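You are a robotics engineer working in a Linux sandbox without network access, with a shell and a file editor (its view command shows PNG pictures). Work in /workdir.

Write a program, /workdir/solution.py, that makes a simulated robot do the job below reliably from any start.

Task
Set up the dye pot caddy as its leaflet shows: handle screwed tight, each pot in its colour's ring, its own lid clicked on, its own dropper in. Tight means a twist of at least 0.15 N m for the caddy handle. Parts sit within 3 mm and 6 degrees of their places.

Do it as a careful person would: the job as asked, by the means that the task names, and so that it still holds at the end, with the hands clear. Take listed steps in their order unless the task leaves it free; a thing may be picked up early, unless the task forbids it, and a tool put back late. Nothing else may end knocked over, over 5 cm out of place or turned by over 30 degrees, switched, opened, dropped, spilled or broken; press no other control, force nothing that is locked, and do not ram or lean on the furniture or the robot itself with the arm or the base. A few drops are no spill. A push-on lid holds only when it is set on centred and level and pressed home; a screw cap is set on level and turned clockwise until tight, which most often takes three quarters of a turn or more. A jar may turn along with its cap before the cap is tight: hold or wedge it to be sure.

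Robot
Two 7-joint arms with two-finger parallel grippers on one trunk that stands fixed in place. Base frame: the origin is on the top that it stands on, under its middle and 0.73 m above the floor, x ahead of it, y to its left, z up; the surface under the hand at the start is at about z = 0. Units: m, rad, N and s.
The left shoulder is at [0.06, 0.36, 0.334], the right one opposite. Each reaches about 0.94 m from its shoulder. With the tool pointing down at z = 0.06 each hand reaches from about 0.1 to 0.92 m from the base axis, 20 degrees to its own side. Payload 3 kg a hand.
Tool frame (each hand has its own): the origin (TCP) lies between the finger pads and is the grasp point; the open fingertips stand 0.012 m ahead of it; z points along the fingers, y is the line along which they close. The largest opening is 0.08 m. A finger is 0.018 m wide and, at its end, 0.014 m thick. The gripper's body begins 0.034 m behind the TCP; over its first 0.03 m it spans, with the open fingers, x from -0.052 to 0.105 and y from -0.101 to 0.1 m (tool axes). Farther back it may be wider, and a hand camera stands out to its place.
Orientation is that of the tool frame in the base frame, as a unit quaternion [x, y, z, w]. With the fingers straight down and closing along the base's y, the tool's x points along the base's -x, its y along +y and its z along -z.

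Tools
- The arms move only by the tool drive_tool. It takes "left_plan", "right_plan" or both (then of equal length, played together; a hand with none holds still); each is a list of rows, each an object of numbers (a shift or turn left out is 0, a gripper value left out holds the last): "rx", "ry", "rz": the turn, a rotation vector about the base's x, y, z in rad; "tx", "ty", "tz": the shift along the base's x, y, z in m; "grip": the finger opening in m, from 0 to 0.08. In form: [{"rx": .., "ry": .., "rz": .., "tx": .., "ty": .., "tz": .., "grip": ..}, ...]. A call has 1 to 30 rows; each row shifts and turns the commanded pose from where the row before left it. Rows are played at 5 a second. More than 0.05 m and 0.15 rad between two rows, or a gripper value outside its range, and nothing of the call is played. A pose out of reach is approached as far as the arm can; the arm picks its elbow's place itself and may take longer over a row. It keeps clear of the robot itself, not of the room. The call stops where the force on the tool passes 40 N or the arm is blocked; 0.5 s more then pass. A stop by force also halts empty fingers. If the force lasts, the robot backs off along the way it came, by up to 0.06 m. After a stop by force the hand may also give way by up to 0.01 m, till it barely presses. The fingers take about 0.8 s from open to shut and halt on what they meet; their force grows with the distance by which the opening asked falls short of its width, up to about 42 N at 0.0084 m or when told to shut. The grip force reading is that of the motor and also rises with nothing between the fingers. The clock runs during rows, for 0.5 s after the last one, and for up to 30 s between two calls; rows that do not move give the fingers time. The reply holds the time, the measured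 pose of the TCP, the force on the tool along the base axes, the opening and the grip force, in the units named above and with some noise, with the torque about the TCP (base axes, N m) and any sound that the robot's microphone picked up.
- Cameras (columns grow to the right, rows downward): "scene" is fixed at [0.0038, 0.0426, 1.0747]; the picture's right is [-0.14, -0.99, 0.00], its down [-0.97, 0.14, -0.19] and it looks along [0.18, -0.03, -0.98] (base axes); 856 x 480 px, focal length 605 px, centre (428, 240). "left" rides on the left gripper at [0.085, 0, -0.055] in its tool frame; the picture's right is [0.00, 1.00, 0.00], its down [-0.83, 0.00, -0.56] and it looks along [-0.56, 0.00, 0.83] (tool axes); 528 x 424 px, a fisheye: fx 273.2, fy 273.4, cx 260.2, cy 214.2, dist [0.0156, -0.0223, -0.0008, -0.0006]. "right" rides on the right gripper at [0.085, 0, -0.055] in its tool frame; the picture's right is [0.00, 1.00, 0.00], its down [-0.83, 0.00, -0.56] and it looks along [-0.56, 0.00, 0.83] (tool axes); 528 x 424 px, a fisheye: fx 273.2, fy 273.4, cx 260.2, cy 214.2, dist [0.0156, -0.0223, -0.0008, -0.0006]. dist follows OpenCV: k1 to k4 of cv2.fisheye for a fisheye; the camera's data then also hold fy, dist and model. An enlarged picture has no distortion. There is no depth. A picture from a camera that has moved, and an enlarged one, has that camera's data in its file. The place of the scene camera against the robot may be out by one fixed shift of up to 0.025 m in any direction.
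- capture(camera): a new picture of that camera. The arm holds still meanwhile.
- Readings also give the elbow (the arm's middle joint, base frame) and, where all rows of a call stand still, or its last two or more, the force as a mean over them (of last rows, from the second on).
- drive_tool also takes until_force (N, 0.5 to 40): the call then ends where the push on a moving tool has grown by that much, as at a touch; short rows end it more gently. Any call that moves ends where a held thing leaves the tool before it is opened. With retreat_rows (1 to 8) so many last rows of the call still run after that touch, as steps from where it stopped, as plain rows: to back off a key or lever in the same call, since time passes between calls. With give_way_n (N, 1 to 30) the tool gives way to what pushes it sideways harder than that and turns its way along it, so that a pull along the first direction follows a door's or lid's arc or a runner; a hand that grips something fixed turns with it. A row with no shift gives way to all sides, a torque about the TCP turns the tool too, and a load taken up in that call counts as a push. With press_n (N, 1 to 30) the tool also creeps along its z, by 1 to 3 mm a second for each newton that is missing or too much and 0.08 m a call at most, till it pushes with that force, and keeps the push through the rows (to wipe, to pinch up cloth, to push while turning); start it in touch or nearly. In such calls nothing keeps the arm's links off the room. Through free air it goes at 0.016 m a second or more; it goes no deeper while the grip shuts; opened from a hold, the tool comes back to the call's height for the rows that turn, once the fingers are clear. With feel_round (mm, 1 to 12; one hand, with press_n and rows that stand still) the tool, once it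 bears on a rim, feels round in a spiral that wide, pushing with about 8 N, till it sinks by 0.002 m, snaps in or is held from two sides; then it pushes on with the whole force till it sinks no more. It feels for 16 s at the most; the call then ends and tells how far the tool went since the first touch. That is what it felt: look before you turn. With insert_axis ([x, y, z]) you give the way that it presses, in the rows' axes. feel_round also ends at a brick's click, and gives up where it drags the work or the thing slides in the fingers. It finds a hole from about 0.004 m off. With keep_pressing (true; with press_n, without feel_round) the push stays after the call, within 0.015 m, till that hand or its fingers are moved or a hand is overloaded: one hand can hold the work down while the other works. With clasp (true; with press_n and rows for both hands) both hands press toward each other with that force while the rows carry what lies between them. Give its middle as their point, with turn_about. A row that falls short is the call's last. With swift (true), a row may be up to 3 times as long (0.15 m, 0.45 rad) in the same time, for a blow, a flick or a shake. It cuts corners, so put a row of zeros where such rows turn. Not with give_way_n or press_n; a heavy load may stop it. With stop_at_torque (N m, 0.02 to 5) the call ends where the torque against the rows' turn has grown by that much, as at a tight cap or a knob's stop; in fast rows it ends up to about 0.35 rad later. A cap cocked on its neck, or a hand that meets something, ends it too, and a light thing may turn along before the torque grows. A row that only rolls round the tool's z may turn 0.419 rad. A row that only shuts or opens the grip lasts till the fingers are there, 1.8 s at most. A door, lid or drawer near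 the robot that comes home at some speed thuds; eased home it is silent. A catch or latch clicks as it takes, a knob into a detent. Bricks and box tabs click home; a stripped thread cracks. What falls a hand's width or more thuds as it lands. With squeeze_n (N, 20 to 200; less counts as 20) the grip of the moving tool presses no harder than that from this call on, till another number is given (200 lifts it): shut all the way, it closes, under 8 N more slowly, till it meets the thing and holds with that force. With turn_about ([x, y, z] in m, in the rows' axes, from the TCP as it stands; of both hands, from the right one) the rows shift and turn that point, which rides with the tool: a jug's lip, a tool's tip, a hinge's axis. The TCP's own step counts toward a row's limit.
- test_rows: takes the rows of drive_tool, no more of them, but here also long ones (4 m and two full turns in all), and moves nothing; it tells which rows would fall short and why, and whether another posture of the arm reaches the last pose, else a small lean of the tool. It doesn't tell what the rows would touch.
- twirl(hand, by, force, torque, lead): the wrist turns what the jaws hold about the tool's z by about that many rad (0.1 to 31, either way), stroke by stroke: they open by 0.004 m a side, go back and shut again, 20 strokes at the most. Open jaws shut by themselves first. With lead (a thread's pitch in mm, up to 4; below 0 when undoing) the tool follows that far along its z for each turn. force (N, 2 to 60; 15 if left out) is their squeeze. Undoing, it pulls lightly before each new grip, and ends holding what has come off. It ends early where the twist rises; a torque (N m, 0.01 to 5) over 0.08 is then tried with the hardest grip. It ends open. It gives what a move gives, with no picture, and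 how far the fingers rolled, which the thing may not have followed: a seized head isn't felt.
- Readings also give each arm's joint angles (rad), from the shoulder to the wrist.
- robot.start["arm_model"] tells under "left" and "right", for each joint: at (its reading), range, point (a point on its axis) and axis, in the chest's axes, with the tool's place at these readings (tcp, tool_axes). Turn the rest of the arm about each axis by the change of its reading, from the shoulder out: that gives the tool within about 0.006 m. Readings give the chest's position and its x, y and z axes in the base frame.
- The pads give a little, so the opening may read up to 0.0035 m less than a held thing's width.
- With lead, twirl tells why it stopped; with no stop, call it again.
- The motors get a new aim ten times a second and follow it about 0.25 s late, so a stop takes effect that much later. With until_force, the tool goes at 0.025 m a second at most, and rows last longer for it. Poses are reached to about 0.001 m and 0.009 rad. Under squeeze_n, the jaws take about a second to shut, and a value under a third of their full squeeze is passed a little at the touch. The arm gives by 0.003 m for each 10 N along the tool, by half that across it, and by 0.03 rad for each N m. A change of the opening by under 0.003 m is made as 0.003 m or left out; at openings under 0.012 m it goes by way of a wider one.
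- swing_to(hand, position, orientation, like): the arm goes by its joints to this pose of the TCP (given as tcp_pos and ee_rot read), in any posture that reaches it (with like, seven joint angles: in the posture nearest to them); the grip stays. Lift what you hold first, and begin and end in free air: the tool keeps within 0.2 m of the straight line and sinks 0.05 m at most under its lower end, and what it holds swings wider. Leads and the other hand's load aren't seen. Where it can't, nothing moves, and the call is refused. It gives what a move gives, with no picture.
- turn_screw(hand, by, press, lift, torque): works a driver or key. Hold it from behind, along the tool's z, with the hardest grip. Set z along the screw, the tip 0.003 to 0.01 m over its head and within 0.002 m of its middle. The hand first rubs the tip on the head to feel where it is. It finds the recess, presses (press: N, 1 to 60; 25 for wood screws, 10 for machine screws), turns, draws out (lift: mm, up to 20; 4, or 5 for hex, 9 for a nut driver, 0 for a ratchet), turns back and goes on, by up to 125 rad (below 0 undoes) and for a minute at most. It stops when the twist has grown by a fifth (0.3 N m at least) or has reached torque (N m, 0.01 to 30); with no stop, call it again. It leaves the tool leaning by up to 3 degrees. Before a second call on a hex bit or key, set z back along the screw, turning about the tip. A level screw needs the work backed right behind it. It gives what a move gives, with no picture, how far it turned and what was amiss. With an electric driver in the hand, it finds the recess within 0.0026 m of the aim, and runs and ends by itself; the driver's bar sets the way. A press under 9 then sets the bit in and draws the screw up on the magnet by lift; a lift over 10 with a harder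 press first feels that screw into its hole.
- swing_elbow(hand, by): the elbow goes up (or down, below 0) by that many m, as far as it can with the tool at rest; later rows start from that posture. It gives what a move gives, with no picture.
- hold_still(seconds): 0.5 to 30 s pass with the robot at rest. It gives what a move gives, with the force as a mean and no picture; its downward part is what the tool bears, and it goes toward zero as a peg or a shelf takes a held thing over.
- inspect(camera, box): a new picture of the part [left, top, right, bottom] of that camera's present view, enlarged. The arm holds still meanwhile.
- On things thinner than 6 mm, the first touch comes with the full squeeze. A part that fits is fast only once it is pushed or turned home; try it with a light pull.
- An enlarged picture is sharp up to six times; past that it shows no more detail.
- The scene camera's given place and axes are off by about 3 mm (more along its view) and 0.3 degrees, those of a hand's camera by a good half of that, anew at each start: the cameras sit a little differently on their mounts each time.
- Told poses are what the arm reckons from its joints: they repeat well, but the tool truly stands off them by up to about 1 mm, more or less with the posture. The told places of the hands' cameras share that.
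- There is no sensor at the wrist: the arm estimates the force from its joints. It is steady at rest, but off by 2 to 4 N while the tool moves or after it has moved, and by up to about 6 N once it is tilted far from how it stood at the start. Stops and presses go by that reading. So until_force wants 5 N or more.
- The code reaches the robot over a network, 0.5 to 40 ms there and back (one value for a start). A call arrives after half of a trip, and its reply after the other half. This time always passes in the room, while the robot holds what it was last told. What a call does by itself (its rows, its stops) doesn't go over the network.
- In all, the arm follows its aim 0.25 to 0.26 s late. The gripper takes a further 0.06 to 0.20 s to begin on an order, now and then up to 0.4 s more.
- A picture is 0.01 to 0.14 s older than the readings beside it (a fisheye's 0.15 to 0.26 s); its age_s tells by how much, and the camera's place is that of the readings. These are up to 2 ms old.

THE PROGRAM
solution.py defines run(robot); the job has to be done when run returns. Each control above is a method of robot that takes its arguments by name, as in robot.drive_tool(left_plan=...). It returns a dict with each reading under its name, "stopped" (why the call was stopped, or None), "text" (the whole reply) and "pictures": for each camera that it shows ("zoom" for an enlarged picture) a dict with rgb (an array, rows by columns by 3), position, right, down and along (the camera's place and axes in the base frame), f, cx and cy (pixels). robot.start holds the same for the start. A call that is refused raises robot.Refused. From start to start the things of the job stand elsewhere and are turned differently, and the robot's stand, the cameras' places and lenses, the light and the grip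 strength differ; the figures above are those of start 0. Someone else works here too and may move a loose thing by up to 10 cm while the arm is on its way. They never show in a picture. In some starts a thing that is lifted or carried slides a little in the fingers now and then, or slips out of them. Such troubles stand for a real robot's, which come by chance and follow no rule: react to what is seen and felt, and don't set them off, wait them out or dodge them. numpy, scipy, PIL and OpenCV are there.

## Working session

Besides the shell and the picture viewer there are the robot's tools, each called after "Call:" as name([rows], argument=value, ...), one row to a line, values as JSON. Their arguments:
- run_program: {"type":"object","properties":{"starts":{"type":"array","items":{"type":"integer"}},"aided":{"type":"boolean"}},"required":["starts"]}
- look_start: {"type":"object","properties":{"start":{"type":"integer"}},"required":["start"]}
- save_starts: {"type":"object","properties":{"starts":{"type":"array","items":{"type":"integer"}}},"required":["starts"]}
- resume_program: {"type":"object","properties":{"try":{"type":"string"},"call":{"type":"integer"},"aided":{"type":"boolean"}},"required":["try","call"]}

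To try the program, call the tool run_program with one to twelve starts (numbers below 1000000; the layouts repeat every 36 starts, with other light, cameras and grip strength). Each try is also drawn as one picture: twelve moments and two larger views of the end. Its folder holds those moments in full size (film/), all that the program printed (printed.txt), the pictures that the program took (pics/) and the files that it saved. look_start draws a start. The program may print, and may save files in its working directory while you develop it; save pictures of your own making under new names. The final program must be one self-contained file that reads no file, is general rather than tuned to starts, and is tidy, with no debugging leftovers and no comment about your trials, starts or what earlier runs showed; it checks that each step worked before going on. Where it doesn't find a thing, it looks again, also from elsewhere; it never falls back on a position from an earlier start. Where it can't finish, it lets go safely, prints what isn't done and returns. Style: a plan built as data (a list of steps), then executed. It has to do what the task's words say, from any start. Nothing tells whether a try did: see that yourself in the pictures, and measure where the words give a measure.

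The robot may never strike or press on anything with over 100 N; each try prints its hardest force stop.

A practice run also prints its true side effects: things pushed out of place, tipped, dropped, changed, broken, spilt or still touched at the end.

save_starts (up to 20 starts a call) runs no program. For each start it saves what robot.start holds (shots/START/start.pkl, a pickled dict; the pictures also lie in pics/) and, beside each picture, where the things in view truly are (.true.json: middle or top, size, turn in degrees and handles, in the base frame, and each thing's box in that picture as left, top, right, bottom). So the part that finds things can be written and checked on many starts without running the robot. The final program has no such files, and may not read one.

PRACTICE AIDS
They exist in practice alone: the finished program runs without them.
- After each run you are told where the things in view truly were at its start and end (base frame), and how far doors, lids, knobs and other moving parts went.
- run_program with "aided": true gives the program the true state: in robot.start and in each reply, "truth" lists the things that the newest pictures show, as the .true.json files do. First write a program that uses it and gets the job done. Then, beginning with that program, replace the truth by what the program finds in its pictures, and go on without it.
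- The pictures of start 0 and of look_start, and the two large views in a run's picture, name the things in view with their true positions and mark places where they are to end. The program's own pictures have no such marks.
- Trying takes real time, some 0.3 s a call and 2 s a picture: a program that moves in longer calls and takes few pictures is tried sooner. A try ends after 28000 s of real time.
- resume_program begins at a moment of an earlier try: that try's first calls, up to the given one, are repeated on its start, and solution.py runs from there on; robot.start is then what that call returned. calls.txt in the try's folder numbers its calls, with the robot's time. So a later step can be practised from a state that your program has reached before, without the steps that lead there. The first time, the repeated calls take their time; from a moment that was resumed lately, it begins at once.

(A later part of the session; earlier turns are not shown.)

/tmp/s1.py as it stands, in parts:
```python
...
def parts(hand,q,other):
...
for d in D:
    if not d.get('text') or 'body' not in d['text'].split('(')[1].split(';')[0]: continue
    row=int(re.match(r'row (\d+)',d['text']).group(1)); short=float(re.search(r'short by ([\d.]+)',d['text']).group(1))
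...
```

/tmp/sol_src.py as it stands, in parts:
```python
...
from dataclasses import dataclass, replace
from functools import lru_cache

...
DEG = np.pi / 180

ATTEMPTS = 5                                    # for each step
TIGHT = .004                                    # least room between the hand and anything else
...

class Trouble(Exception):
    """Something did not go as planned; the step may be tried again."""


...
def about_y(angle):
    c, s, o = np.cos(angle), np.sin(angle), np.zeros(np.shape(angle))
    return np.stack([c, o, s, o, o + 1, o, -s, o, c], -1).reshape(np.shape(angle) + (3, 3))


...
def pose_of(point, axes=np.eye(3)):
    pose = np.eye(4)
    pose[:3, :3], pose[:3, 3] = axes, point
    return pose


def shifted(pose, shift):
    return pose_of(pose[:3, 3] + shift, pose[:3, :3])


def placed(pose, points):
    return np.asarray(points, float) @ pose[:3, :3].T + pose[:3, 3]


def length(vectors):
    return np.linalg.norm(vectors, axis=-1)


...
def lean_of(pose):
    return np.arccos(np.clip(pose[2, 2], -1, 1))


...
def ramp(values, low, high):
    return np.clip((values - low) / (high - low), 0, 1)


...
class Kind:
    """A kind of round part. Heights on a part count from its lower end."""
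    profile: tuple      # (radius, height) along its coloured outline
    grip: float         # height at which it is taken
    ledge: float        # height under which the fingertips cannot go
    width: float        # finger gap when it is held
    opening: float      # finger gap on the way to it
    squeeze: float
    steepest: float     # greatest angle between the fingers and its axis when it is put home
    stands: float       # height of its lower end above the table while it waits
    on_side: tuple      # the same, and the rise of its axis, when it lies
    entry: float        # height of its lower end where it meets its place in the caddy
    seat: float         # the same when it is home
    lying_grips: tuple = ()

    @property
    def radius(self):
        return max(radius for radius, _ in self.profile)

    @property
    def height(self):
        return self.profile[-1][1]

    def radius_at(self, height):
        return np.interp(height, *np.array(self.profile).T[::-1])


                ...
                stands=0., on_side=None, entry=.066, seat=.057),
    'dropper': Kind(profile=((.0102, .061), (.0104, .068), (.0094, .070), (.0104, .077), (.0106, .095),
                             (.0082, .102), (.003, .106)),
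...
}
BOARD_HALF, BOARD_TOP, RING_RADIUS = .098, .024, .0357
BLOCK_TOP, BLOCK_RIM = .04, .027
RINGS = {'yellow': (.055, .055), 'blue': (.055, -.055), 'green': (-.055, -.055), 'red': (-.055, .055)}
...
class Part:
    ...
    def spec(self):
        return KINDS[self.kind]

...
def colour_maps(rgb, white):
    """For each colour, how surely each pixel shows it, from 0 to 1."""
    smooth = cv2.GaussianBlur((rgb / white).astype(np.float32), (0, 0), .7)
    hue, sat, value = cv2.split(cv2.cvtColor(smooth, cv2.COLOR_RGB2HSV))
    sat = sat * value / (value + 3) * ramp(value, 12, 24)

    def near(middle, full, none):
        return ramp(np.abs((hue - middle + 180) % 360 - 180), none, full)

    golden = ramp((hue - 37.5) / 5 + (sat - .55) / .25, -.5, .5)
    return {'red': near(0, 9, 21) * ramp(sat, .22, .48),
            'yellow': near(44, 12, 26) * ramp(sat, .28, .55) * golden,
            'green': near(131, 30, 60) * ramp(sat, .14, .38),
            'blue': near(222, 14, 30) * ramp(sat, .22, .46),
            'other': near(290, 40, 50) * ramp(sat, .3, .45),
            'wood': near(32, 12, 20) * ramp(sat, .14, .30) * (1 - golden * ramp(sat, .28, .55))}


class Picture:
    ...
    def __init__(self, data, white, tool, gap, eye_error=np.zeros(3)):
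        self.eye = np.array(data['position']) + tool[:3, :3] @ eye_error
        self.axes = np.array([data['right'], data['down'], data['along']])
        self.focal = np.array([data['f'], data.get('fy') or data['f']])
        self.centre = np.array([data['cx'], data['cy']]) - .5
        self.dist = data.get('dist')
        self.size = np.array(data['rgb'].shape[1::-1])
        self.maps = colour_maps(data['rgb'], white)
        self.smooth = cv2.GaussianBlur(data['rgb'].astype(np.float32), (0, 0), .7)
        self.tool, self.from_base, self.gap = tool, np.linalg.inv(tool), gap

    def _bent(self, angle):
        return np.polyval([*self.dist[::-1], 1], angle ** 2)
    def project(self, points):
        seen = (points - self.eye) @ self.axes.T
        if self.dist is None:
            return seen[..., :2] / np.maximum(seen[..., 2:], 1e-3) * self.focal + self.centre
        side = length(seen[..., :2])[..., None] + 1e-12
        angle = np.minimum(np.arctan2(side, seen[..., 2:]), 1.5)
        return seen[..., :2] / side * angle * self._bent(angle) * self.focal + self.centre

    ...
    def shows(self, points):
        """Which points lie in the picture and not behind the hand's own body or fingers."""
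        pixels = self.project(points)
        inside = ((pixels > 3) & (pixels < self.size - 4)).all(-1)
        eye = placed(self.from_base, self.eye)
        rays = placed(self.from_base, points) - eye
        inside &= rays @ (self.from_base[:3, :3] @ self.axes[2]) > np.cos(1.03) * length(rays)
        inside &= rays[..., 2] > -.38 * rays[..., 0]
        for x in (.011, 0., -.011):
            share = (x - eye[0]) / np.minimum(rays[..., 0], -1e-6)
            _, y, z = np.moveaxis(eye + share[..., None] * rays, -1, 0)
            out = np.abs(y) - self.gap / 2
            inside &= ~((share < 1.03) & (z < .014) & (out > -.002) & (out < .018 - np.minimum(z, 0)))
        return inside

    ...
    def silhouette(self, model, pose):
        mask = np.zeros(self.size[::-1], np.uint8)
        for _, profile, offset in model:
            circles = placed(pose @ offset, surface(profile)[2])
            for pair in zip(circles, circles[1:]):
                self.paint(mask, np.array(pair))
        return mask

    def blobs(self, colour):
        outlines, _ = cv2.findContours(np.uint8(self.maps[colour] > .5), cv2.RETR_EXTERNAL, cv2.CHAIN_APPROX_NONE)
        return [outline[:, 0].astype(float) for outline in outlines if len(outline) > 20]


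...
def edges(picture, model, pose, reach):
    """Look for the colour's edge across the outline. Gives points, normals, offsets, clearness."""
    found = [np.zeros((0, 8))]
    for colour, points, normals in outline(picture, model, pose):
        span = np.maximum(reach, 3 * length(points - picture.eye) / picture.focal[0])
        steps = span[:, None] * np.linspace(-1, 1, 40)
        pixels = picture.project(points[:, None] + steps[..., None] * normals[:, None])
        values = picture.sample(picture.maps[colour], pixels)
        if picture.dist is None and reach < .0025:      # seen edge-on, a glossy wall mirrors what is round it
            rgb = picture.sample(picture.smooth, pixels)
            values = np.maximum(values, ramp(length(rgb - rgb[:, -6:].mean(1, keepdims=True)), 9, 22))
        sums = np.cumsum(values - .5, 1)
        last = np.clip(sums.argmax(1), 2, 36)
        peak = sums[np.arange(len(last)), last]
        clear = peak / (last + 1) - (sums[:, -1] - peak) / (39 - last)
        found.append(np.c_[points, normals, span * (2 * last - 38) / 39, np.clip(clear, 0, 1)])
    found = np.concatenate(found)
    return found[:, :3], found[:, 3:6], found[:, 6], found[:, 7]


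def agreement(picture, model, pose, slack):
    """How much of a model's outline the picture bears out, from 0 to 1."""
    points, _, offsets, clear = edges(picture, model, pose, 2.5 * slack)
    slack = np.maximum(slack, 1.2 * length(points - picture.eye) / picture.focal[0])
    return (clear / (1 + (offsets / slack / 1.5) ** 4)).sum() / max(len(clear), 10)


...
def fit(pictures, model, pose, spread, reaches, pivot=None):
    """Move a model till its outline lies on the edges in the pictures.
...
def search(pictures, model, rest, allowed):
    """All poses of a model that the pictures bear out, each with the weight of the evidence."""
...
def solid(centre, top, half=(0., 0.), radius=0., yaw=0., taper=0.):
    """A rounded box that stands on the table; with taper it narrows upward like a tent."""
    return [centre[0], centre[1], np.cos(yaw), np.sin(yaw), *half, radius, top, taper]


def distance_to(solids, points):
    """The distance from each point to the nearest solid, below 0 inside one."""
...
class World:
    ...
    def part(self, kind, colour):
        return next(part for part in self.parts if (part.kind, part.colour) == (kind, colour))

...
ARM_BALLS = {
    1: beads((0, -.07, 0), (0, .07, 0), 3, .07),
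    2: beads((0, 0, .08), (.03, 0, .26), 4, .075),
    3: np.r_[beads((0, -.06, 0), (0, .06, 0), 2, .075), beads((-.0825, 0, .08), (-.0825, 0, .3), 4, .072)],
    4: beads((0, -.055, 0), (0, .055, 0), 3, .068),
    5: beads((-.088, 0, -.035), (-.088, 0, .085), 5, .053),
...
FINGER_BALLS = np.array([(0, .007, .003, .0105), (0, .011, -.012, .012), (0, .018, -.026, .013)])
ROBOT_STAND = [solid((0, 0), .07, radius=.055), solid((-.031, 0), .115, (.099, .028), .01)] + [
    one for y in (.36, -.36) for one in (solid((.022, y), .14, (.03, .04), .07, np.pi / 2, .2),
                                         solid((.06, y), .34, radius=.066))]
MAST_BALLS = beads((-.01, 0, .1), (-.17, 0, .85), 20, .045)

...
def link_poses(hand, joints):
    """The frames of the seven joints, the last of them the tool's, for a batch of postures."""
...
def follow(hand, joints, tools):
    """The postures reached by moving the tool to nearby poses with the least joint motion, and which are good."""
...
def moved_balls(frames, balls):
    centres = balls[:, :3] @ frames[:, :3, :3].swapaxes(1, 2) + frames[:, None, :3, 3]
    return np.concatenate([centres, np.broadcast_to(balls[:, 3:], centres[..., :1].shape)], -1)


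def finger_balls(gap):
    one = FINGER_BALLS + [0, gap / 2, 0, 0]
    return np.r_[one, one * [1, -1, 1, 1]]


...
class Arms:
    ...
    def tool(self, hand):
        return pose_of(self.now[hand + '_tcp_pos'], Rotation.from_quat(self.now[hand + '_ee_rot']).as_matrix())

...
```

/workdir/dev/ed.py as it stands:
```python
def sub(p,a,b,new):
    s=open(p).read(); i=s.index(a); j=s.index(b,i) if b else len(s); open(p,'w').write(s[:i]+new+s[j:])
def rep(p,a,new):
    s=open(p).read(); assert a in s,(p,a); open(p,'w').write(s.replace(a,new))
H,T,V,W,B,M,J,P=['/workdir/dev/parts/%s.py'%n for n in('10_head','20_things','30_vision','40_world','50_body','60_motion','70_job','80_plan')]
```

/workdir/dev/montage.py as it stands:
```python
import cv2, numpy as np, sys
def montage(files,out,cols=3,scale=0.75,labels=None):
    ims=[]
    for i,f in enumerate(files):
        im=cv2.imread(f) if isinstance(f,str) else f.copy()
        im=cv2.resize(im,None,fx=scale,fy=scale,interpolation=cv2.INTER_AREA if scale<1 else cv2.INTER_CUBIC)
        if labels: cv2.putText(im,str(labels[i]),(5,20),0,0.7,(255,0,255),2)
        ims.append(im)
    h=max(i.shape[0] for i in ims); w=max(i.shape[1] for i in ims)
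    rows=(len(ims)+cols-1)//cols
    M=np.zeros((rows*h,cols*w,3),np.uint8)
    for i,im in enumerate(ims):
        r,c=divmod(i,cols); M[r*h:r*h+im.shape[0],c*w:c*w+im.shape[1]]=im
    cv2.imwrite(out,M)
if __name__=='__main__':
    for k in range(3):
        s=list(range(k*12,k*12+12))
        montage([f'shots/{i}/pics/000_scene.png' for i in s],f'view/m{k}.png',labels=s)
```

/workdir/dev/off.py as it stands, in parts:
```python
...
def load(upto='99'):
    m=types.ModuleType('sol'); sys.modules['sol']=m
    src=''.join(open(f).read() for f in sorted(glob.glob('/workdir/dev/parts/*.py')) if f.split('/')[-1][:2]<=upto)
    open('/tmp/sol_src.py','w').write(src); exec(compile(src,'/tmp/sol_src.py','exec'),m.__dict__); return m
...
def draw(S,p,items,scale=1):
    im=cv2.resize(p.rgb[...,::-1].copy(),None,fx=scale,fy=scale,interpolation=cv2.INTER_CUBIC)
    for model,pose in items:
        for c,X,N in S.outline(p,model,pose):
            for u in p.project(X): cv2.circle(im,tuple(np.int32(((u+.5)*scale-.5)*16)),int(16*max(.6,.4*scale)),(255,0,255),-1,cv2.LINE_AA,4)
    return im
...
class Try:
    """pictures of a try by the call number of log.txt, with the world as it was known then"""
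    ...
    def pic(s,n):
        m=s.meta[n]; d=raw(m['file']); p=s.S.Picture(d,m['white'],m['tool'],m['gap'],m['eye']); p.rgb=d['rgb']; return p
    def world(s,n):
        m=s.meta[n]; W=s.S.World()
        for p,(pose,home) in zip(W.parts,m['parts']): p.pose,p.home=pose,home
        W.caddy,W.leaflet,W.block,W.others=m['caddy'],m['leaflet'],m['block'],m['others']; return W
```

View /workdir/view/a.png

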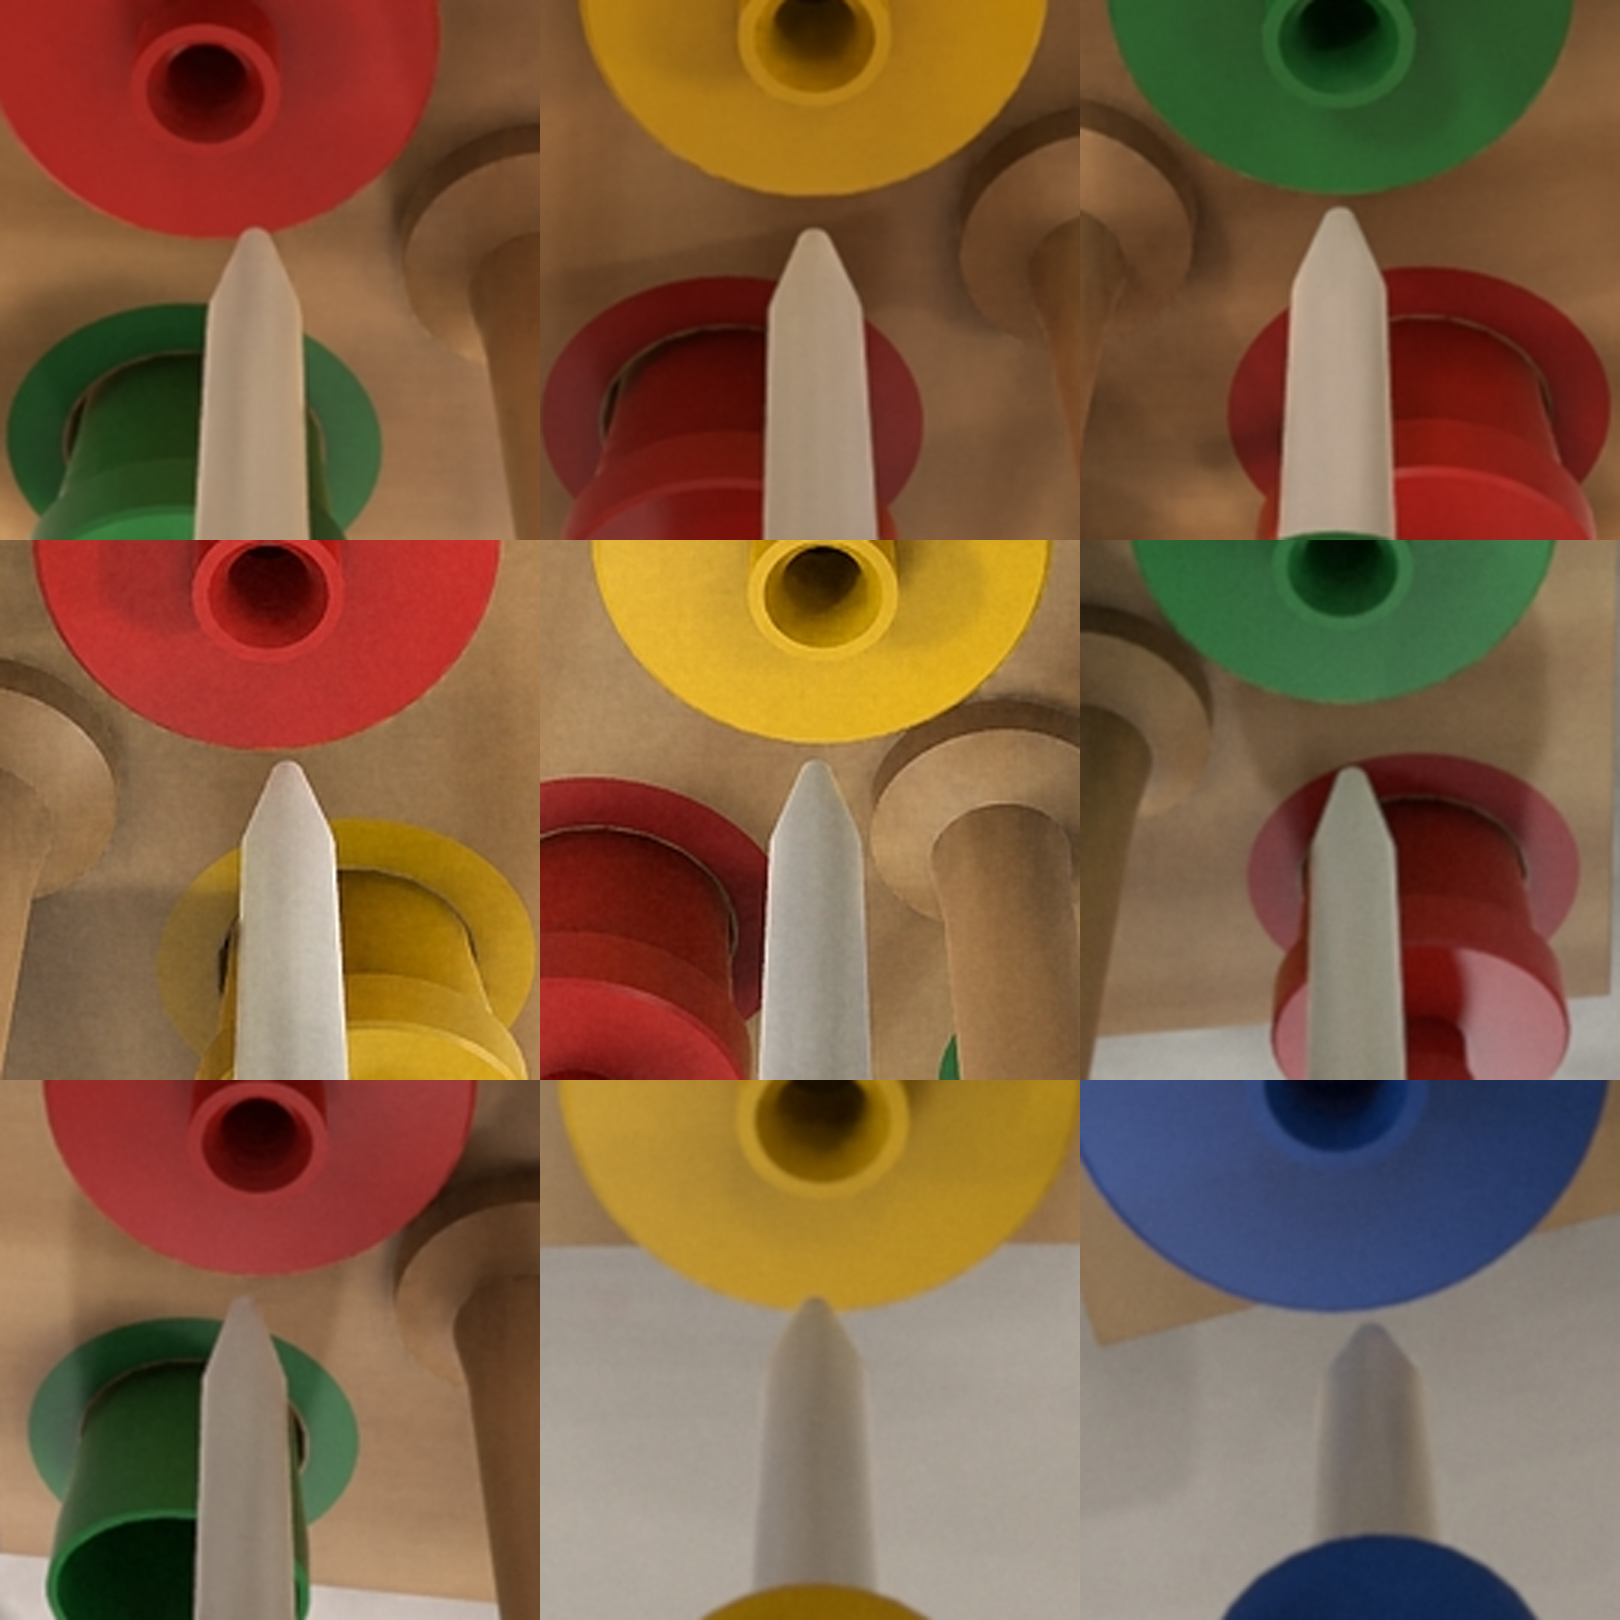

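```bash
cd /workdir; sed -i "s/'body' not in/'other arm' not in/" /tmp/s1.py; python /tmp/s1.py | tail -n +2; python - <<'E'
import pickle,re
from collections import Counter
D=pickle.load(open('/workdir/runs/022_start0/exp.pkl','rb'))
print(Counter(re.sub(r'[-\d.]+','',d['text'].split('(',1)[1].split(';')[0]) for d in D if d.get('text')))
E
```

```text
('L4', 'col_oth') 2 [-36  -3]
('L4', 'oth1') 23 [-50 -42 -42 -33 -31 -19 -19 -16 -16 -15 -14 -14 -13 -12 -12  -6  -5   3
   3   5   7  14  18]
('L5', 'oth1') 8 [-11  -7  -5  -4  -3  -2  -1   4]
('cam', 'col_oth') 5 [-15 -13 -10  -7  -5]
('hand', 'col_oth') 4 [-6 -2 -1  4]
('hand', 'oth1') 2 [-18 -10]
Counter({"row : the arm would meet the robot's body": 283, 'row : the arm would meet the other arm': 44, 'row : joint  at its end ( is at the shoulder)': 33, 'row : joint ,  at its end ( is at the shoulder)': 19, 'row : the arm is stretched': 3})
```

```bash
cd /workdir; cat > /tmp/s2.py <<'E'
import sys,re,pickle; sys.path.insert(0,'/workdir/dev')
from off import *
from scipy.optimize import least_squares
S=load()
D=pickle.load(open('runs/022_start0/exp.pkl','rb'))
Bs=[];info=[]
for d in D:
    if not d.get('text') or 'body' not in d['text'].split('(')[1].split(';')[0]: continue
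    row=int(re.match(r'row (\d+)',d['text']).group(1)); short=float(re.search(r'short by ([\d.]+)',d['text']).group(1))
    q=d['q'][None]; T=S.link_poses(d['hand'],q)[6,0]
    for i,r in enumerate(d['rows'][:row]):
        v=np.array([r.get(k,0) for k in('tx','ty','tz')])
        if i==row-1: v=v*max(0,1-short/np.linalg.norm(v))
        T=S.shifted(T,v); q,g=S.follow(d['hand'],q,T[None])
    if abs(T[1,3])<.14: continue
    fr=S.link_poses(d['hand'],q)
    Bs.append(np.concatenate([S.moved_balls(fr[k],S.ARM_BALLS[k])[0] for k in(4,5)]+[S.moved_balls(fr[6],np.r_[S.HAND_BALLS,S.finger_balls(.04)])[0]])); info.append((T[:3,3],row,short,d['hand']))
Bs=np.array(Bs); print(Bs.shape, np.percentile([i[2] for i in info],[10,50,90]))
def sol(p): return [one for y in(.36,-.36) for one in (S.solid((p[0],y),p[1],(p[2],p[3]),p[4],np.pi/2,p[5]),S.solid((.06,y),p[7],radius=p[6]))]
def res(p): return (S.distance_to(sol(p),Bs[...,:3])-Bs[...,3]).min(1)
from scipy.optimize import minimize
p0=np.array([.022,.14,.03,.04,.09,.2,.08,.34])
print(np.percentile(res(p0)*1e3,[5,10,25,50,75,90,95]).round())
best=minimize(lambda p:np.sqrt(res(p)**2+1e-5).sum()+5*((p-p0)**2*[1,1,1,1,1,.02,1,1]).sum(),p0,method='Powell').x
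print(best.round(3),np.percentile(res(best)*1e3,[5,10,25,50,75,90,95]).round())
r=res(best); 
for k in np.argsort(-r)[:14]: print(round(r[k]*1e3),info[k])
E
python /tmp/s2.py
```

```text
(222, 44, 4) [0.004 0.007 0.008]
[-10.  -7.  -1.   4.   9.  16.  20.]
[ 0.021  0.148  0.007  0.049  0.088 -0.043  0.076  0.348] [-9. -6. -2. -0.  3.  8. 22.]
98 (array([ 0.05764946, -0.14407321,  0.02492738]), 16, 0.005, 'left')
90 (array([ 0.00733381, -0.1488429 ,  0.04992738]), 19, 0.008, 'left')
42 (array([ 0.09166436, -0.15257396,  0.14165194]), 12, 0.006, 'right')
40 (array([0.20838923, 0.26081125, 0.13020235]), 18, 0.004, 'left')
38 (array([ 0.20338445, -0.19991357,  0.12911962]), 11, 0.007, 'right')
34 (array([0.1563527 , 0.19382374, 0.12492371]), 10, 0.006, 'left')
29 (array([ 0.16767844, -0.2529293 ,  0.02534809]), 11, 0.005, 'right')
28 (array([0.17167351, 0.20855833, 0.14678453]), 10, 0.004, 'left')
25 (array([ 0.15477922, -0.24532521,  0.14384102]), 12, 0.007, 'right')
24 (array([ 0.10512491, -0.15999445,  0.0251426 ]), 12, 0.004, 'right')
24 (array([ 0.20431285, -0.21613881,  0.02488683]), 12, 0.006, 'right')
22 (array([0.05580346, 0.581469  , 0.14956478]), 13, 0.007, 'left')
17 (array([0.21303289, 0.34406727, 0.13094594]), 19, 0.006, 'left')
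12 (array([ 0.09050464, -0.23728569,  0.12620684]), 18, 0.008, 'right')
```

```bash
cd /workdir; cp -r dev/parts dev/parts_021; python - <<'E'
import sys; sys.path.insert(0,'dev')
from ed import *
# ---- head
rep(H,"from functools import lru_cache","from functools import lru_cache, partial")
sub(H,"ATTEMPTS = 5","class Trouble",'''ATTEMPTS = 6                                    # for each step
TIGHT = .004                                    # least room between the hand and anything else
APPROACH = .08                                  # length of the straight way to a part
LOOK_OUT = .195                                 # height of the tool when it looks at a place
TWIST = .3                                      # N m to which the handle is tightened
THREAD = 6 * np.pi                              # how far it turns till then
CLOSE_REACHES = (.012, .006, .003, .0015, .001)
YAWS = np.arange(0, 360, 7.5) * DEG
TILTS = np.array([0, -10, 10, -20, 20, -30, 30, -40, 40, 50]) * DEG
LYING_TILTS = np.array([45, 35, 25, 12, 0, -12, -25]) * DEG
ROLLS = np.array([0, -15, 15, -30, 30]) * DEG
# Poses of the right tool (point, yaw, tilt) from which the table is surveyed; the left one mirrors them.
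VIEWS = (((.40, -.54, .32), 0, 25), ((.48, -.34, .33), 0, 28), ((.44, -.04, .35), 0, 8), ((.30, -.10, .33), 0, 35))
MORE_VIEWS = (((.30, -.08, .29), 90, 20), ((.36, -.24, .29), 180, 10), ((.36, -.40, .29), 90, 15),
              ((.24, -.62, .30), 90, 25))


''')
# ---- things
rep(T,"    lying_grips: tuple = ()\n","    lying_grips: tuple = ()     # further heights at which it can be taken when it lies\n    tube: tuple = ()            # profile of a colourless piece under the coloured one\n")
sub(T,"    'dropper': Kind(","}\nBOARD_HALF","""    'dropper': Kind(profile=((.0104, .060), (.0104, .066), (.0089, .068), (.0103, .076), (.0103, .0957),
                             (.0077, .1028), (.002, .106)),
                    grip=.085, ledge=0., width=.0205, opening=.040, squeeze=20, steepest=70 * DEG,
                    stands=.005, on_side=(.004, 5 * DEG), entry=.079, seat=.019,
                    tube=((.0014, 0), (.0045, .014), (.0045, .060))),
""")
rep(T,'''    @property
    def lying(self):''','''    @property
    def whole_model(self):
        return self.model + ([('pale', self.spec.tube, np.eye(4))] if self.spec.tube else [])

    @property
    def lying(self):''')
# ---- vision
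rep(V,"""            'wood': near(""","""            'pale': ramp(sat, .38, .22) * ramp(value, 30, 60),
            'wood': near(""")
rep(V,"""        self.tool, self.from_base, self.gap = tool, np.linalg.inv(tool), gap
""","""        self.tool, self.from_base, self.gap = tool, np.linalg.inv(tool), gap
        self.hidden = None
""")
rep(V,'''        """Which points lie in the picture and not behind the hand's own body or fingers."""
        pixels = self.project(points)
        inside = ((pixels > 3) & (pixels < self.size - 4)).all(-1)
''','''        """Which points lie in the picture, and not behind the hand's own body or fingers or what is hidden."""
        pixels = self.project(points)
        inside = ((pixels > 3) & (pixels < self.size - 4)).all(-1)
        if self.hidden is not None:
            columns, rows = np.moveaxis(np.clip(pixels, 0, self.size - 1).astype(int), -1, 0)
            inside &= self.hidden[rows, columns] == 0
''')
rep(V,'''    def blobs(self, colour):''','''    def hide(self, model, pose):
        """Take note of a thing in the way, so that nothing is looked for behind it."""
        mask = cv2.dilate(self.silhouette(model, pose), np.ones((11, 11)))
        self.hidden = mask if self.hidden is None else mask | self.hidden

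    def blobs(self, colour):''')
rep(V,"""            values = np.maximum(values, ramp(length(rgb - rgb[:, -6:].mean(1, keepdims=True)), 9, 22))
""","""            contrast = length(rgb - rgb[:, -6:].mean(1, keepdims=True))
            contrast = contrast / np.maximum(contrast[:, :12].mean(1, keepdims=True), 24)
            values = np.maximum(values * (colour != 'pale'), ramp(contrast, .25, .75))
""")
# ---- body
sub(B,"ROBOT_STAND = [","MAST_BALLS",'''# The foot and the bracket of the mast, and the arms' bases with the room that the robot keeps round them.
ROBOT_STAND = [solid((0, 0), .07, radius=.055), solid((-.031, 0), .115, (.099, .028), .01)] + [
    one for y in (.36, -.36) for one in (solid((.021, y), .148, (.049, .007), .088), solid((.06, y), .35, radius=.076))]
''')
E
cat > /tmp/e1.py <<'E'
import sys; sys.path.insert(0,'/workdir/dev')
from off import *
S=load('50'); np.set_printoptions(precision=1,suppress=True,linewidth=200)
NAME={'handle':'caddy handle','pot':'dye pot','lid':'pot lid','dropper':'dropper'}
ims=[]
for R in ('021_start26','021_start4','021_start10','021_start3'):
    t=Try(S,R)
    for n,m in t.meta.items():
        if m['by']=='look_at_place' and m['held']>8:
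            p=t.pic(n); part=t.world(n).parts[m['held']]; tool=m['tool']; ih=m['in_hand'].copy()
            a=ih[:3,2]; grip=S.placed(ih,[0,0,.085]); grip[1]=0
            ang=np.arctan2(a[0],-a[2]); ang=0 if abs(ang)<.2 else ang
            Rm=S.about_y(np.pi-ang); ih=S.pose_of(grip-Rm[:,2]*.085,Rm)
            res=[]
            for fr,reaches in((1,S.CLOSE_REACHES[1:]),(6,S.CLOSE_REACHES)):
                ways=np.kron(np.eye(2),tool[:3,:3])*[.001,.0003,.001,.004,.04,0]*[fr,1,fr,1,fr,1]
                pose=S.fit([p],part.whole_model,tool@ih,ways,reaches,tool[:3,3]); mid=S.placed(pose,[0,0,.053])
                tr=min([x for x in m['truth'] if x['name']=='dropper'],key=lambda x:S.length(mid-x['centre']))
                res.append('%.2f err %s lean %.1f'%(S.agreement(p,part.whole_model,pose,.0005),(mid-tr['centre'])*1e3@tool[:3,:3],np.degrees(S.lean_of(pose))))
            print(R,n,*res,'true',tr['tilt'],sep=' | ')
            if len(ims)<6 and n%3==0: ims.append(draw(S,p,[(part.whole_model,pose)]))
montage(ims,'view/a.png',3,1)
E
python /tmp/e1.py
```

```text
021_start26 | 363 | 0.92 err [-0.2 -0.1 -2.7] lean 4.6 | 0.92 err [ 0.5 -0.1 -3.5] lean 4.9 | true | 4
021_start26 | 375 | 0.91 err [-0.9 -0.5 -2.2] lean 6.5 | 0.92 err [ 0.6 -0.5 -4. ] lean 6.9 | true | 6
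021_start26 | 434 | 0.49 err [-2.5  0.2  0.2] lean 1.3 | 0.48 err [-5.2  0.3  3.2] lean 1.4 | true | 6
021_start26 | 456 | 0.91 err [ 0.6  0.6 -2.4] lean 4.5 | 0.91 err [ 2.3  0.6 -4.2] lean 5.3 | true | 4
021_start26 | 467 | 0.46 err [ 7.5 -1.  -0.3] lean 1.7 | 0.60 err [-4.  -0.1  1.9] lean 15.7 | true | 15
021_start26 | 488 | 0.91 err [ 0.7  0.2 -0.1] lean 3.9 | 0.92 err [ 2.3  0.2 -2. ] lean 4.5 | true | 4
021_start26 | 499 | 0.91 err [ 0.  -0.6  0.2] lean 6.5 | 0.91 err [ 1.2 -0.6 -1.3] lean 6.7 | true | 7
021_start26 | 559 | 0.81 err [ 1.5 -0.6 -0.7] lean 2.5 | 0.83 err [ 0.3 -0.6 -2. ] lean 5.6 | true | 6
021_start26 | 579 | 0.91 err [-0.3  0.8 -1.1] lean 4.1 | 0.92 err [ 0.6  0.9 -2.1] lean 4.4 | true | 4
021_start26 | 589 | 0.92 err [-0.6  0.3 -0.6] lean 5.9 | 0.93 err [ 1.   0.3 -2.6] lean 6.3 | true | 6
021_start26 | 646 | 0.79 err [ 1.8 -0.5  0.7] lean 0.7 | 0.87 err [-0.4 -0.6 -0.2] lean 4.8 | true | 5
021_start4 | 409 | 0.93 err [-0.4  0.2 -0.5] lean 4.3 | 0.93 err [-0.1  0.2 -0.9] lean 4.3 | true | 4
021_start4 | 419 | 0.93 err [-0.3  0.6 -0.7] lean 7.3 | 0.93 err [-0.2  0.6 -0.9] lean 7.3 | true | 7
021_start4 | 481 | 0.89 err [ 0.3 -0.2 -0.7] lean 2.2 | 0.64 err [  7.2  -0.9 -13. ] lean 22.1 | true | 5
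021_start4 | 501 | 0.90 err [ 0.5  0.3 -0.1] lean 4.3 | 0.89 err [ 1.4  0.3 -1.2] lean 4.6 | true | 4
021_start4 | 511 | 0.93 err [-0.1 -0.4  0.2] lean 6.4 | 0.94 err [ 0.7 -0.4 -0.8] lean 6.6 | true | 6
021_start4 | 566 | 0.79 err [0.5 0.7 0.3] lean 3.0 | 0.71 err [-1.5  0.8  1.6] lean 2.2 | true | 6
021_start4 | 586 | 0.81 err [ 0.4  0.6 -1. ] lean 3.7 | 0.87 err [-0.3  0.6 -0.4] lean 4.4 | true | 4
021_start4 | 597 | 0.48 err [ 3.9  0.5 -2.2] lean 0.8 | 0.87 err [ 2.4  0.7 -3.4] lean 8.1 | true | 8
021_start4 | 655 | 0.48 err [0.2 0.4 2.9] lean 2.2 | 0.57 err [-1.7  0.5  3.3] lean 0.1 | true | 7
021_start4 | 676 | 0.42 err [ 2.2 -0.2 -1. ] lean 1.6 | 0.73 err [-2.   0.5  1.9] lean 4.7 | true | 4
021_start4 | 686 | 0.52 err [ 2.3  0.7 -1.7] lean 2.7 | 0.86 err [ 1.9  0.7 -3.6] lean 8.4 | true | 8
021_start4 | 745 | 0.82 err [ 1.4  0.6 -1.5] lean 4.0 | 0.82 err [ 1.   0.6 -1.1] lean 4.6 | true | 6
021_start4 | 756 | 0.73 err [0.1 1.1 0.8] lean 6.2 | 0.85 err [-0.5  1.2 -0.2] lean 10.7 | true | 10
021_start10 | 619 | 0.84 err [-0.2 -0.8 -1.4] lean 3.7 | 0.82 err [ 1.2 -0.8 -3.5] lean 4.2 | true | 3
021_start10 | 630 | 0.29 err [ 2.2  1.1 -1.8] lean 2.1 | 0.92 err [-2.4 -0.6 -0.7] lean 6.2 | true | 6
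021_start10 | 695 | 0.61 err [ 14.6   0.2 -10.7] lean 0.9 | 0.58 err [ 11.5   0.3 -12.9] lean 7.5 | true | 12
021_start10 | 716 | 0.51 err [ 3.6  0.4 -1.6] lean 6.4 | 0.46 err [-2.2  0.6  2.9] lean 1.2 | true | 4
021_start10 | 726 | 0.21 err [7.4 0.6 0.7] lean 7.8 | 0.80 err [-4.4  0.6  4.2] lean 3.0 | true | 6
021_start10 | 785 | 0.83 err [ 2.2  0.1 -3. ] lean 2.7 | 0.85 err [ 0.6  0.1 -1.3] lean 5.2 | true | 4
021_start10 | 806 | 0.66 err [ 0.1  0.3 -1.8] lean 3.0 | 0.70 err [-2.1  0.3  0.4] lean 2.7 | true | 4
021_start10 | 816 | 0.56 err [ 0.8  0.1 -1.3] lean 3.3 | 0.61 err [-2.5 -0.   1.7] lean 2.9 | true | 6
021_start10 | 876 | 0.69 err [ 2.2  0.2 -1. ] lean 0.8 | 0.82 err [ 0.6  0.1 -1.8] lean 4.4 | true | 4
021_start3 | 514 | 0.90 err [-0.7  0.3 -0.9] lean 2.8 | 0.90 err [-1.7  0.3  0.1] lean 2.5 | true | 2
021_start3 | 525 | 0.93 err [-1.3  0.5  0.1] lean 5.3 | 0.93 err [-2.1  0.5  1. ] lean 5.1 | true | 5
021_start3 | 546 | 0.87 err [ 1.   1.3 -0.9] lean 2.3 | 0.87 err [ 0.4  1.3 -0.2] lean 2.2 | true | 3
021_start3 | 556 | 0.64 err [ 1.7  1.4 -0.9] lean 5.5 | 0.66 err [ 0.9  1.4 -0.1] lean 5.2 | true | 8
021_start3 | 578 | 0.76 err [ 0.2  0.4 -1.1] lean 2.2 | 0.77 err [-0.4  0.3 -0.5] lean 2.1 | true | 3
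021_start3 | 589 | 0.60 err [ 1.2  0.2 -1.1] lean 1.4 | 0.65 err [-1.8  0.3  2.1] lean 1.5 | true | 6
021_start3 | 647 | 0.83 err [ 0.8  0.4 -1.5] lean 1.1 | 0.64 err [  8.    0.5 -10.7] lean 15.1 | true | 2
```

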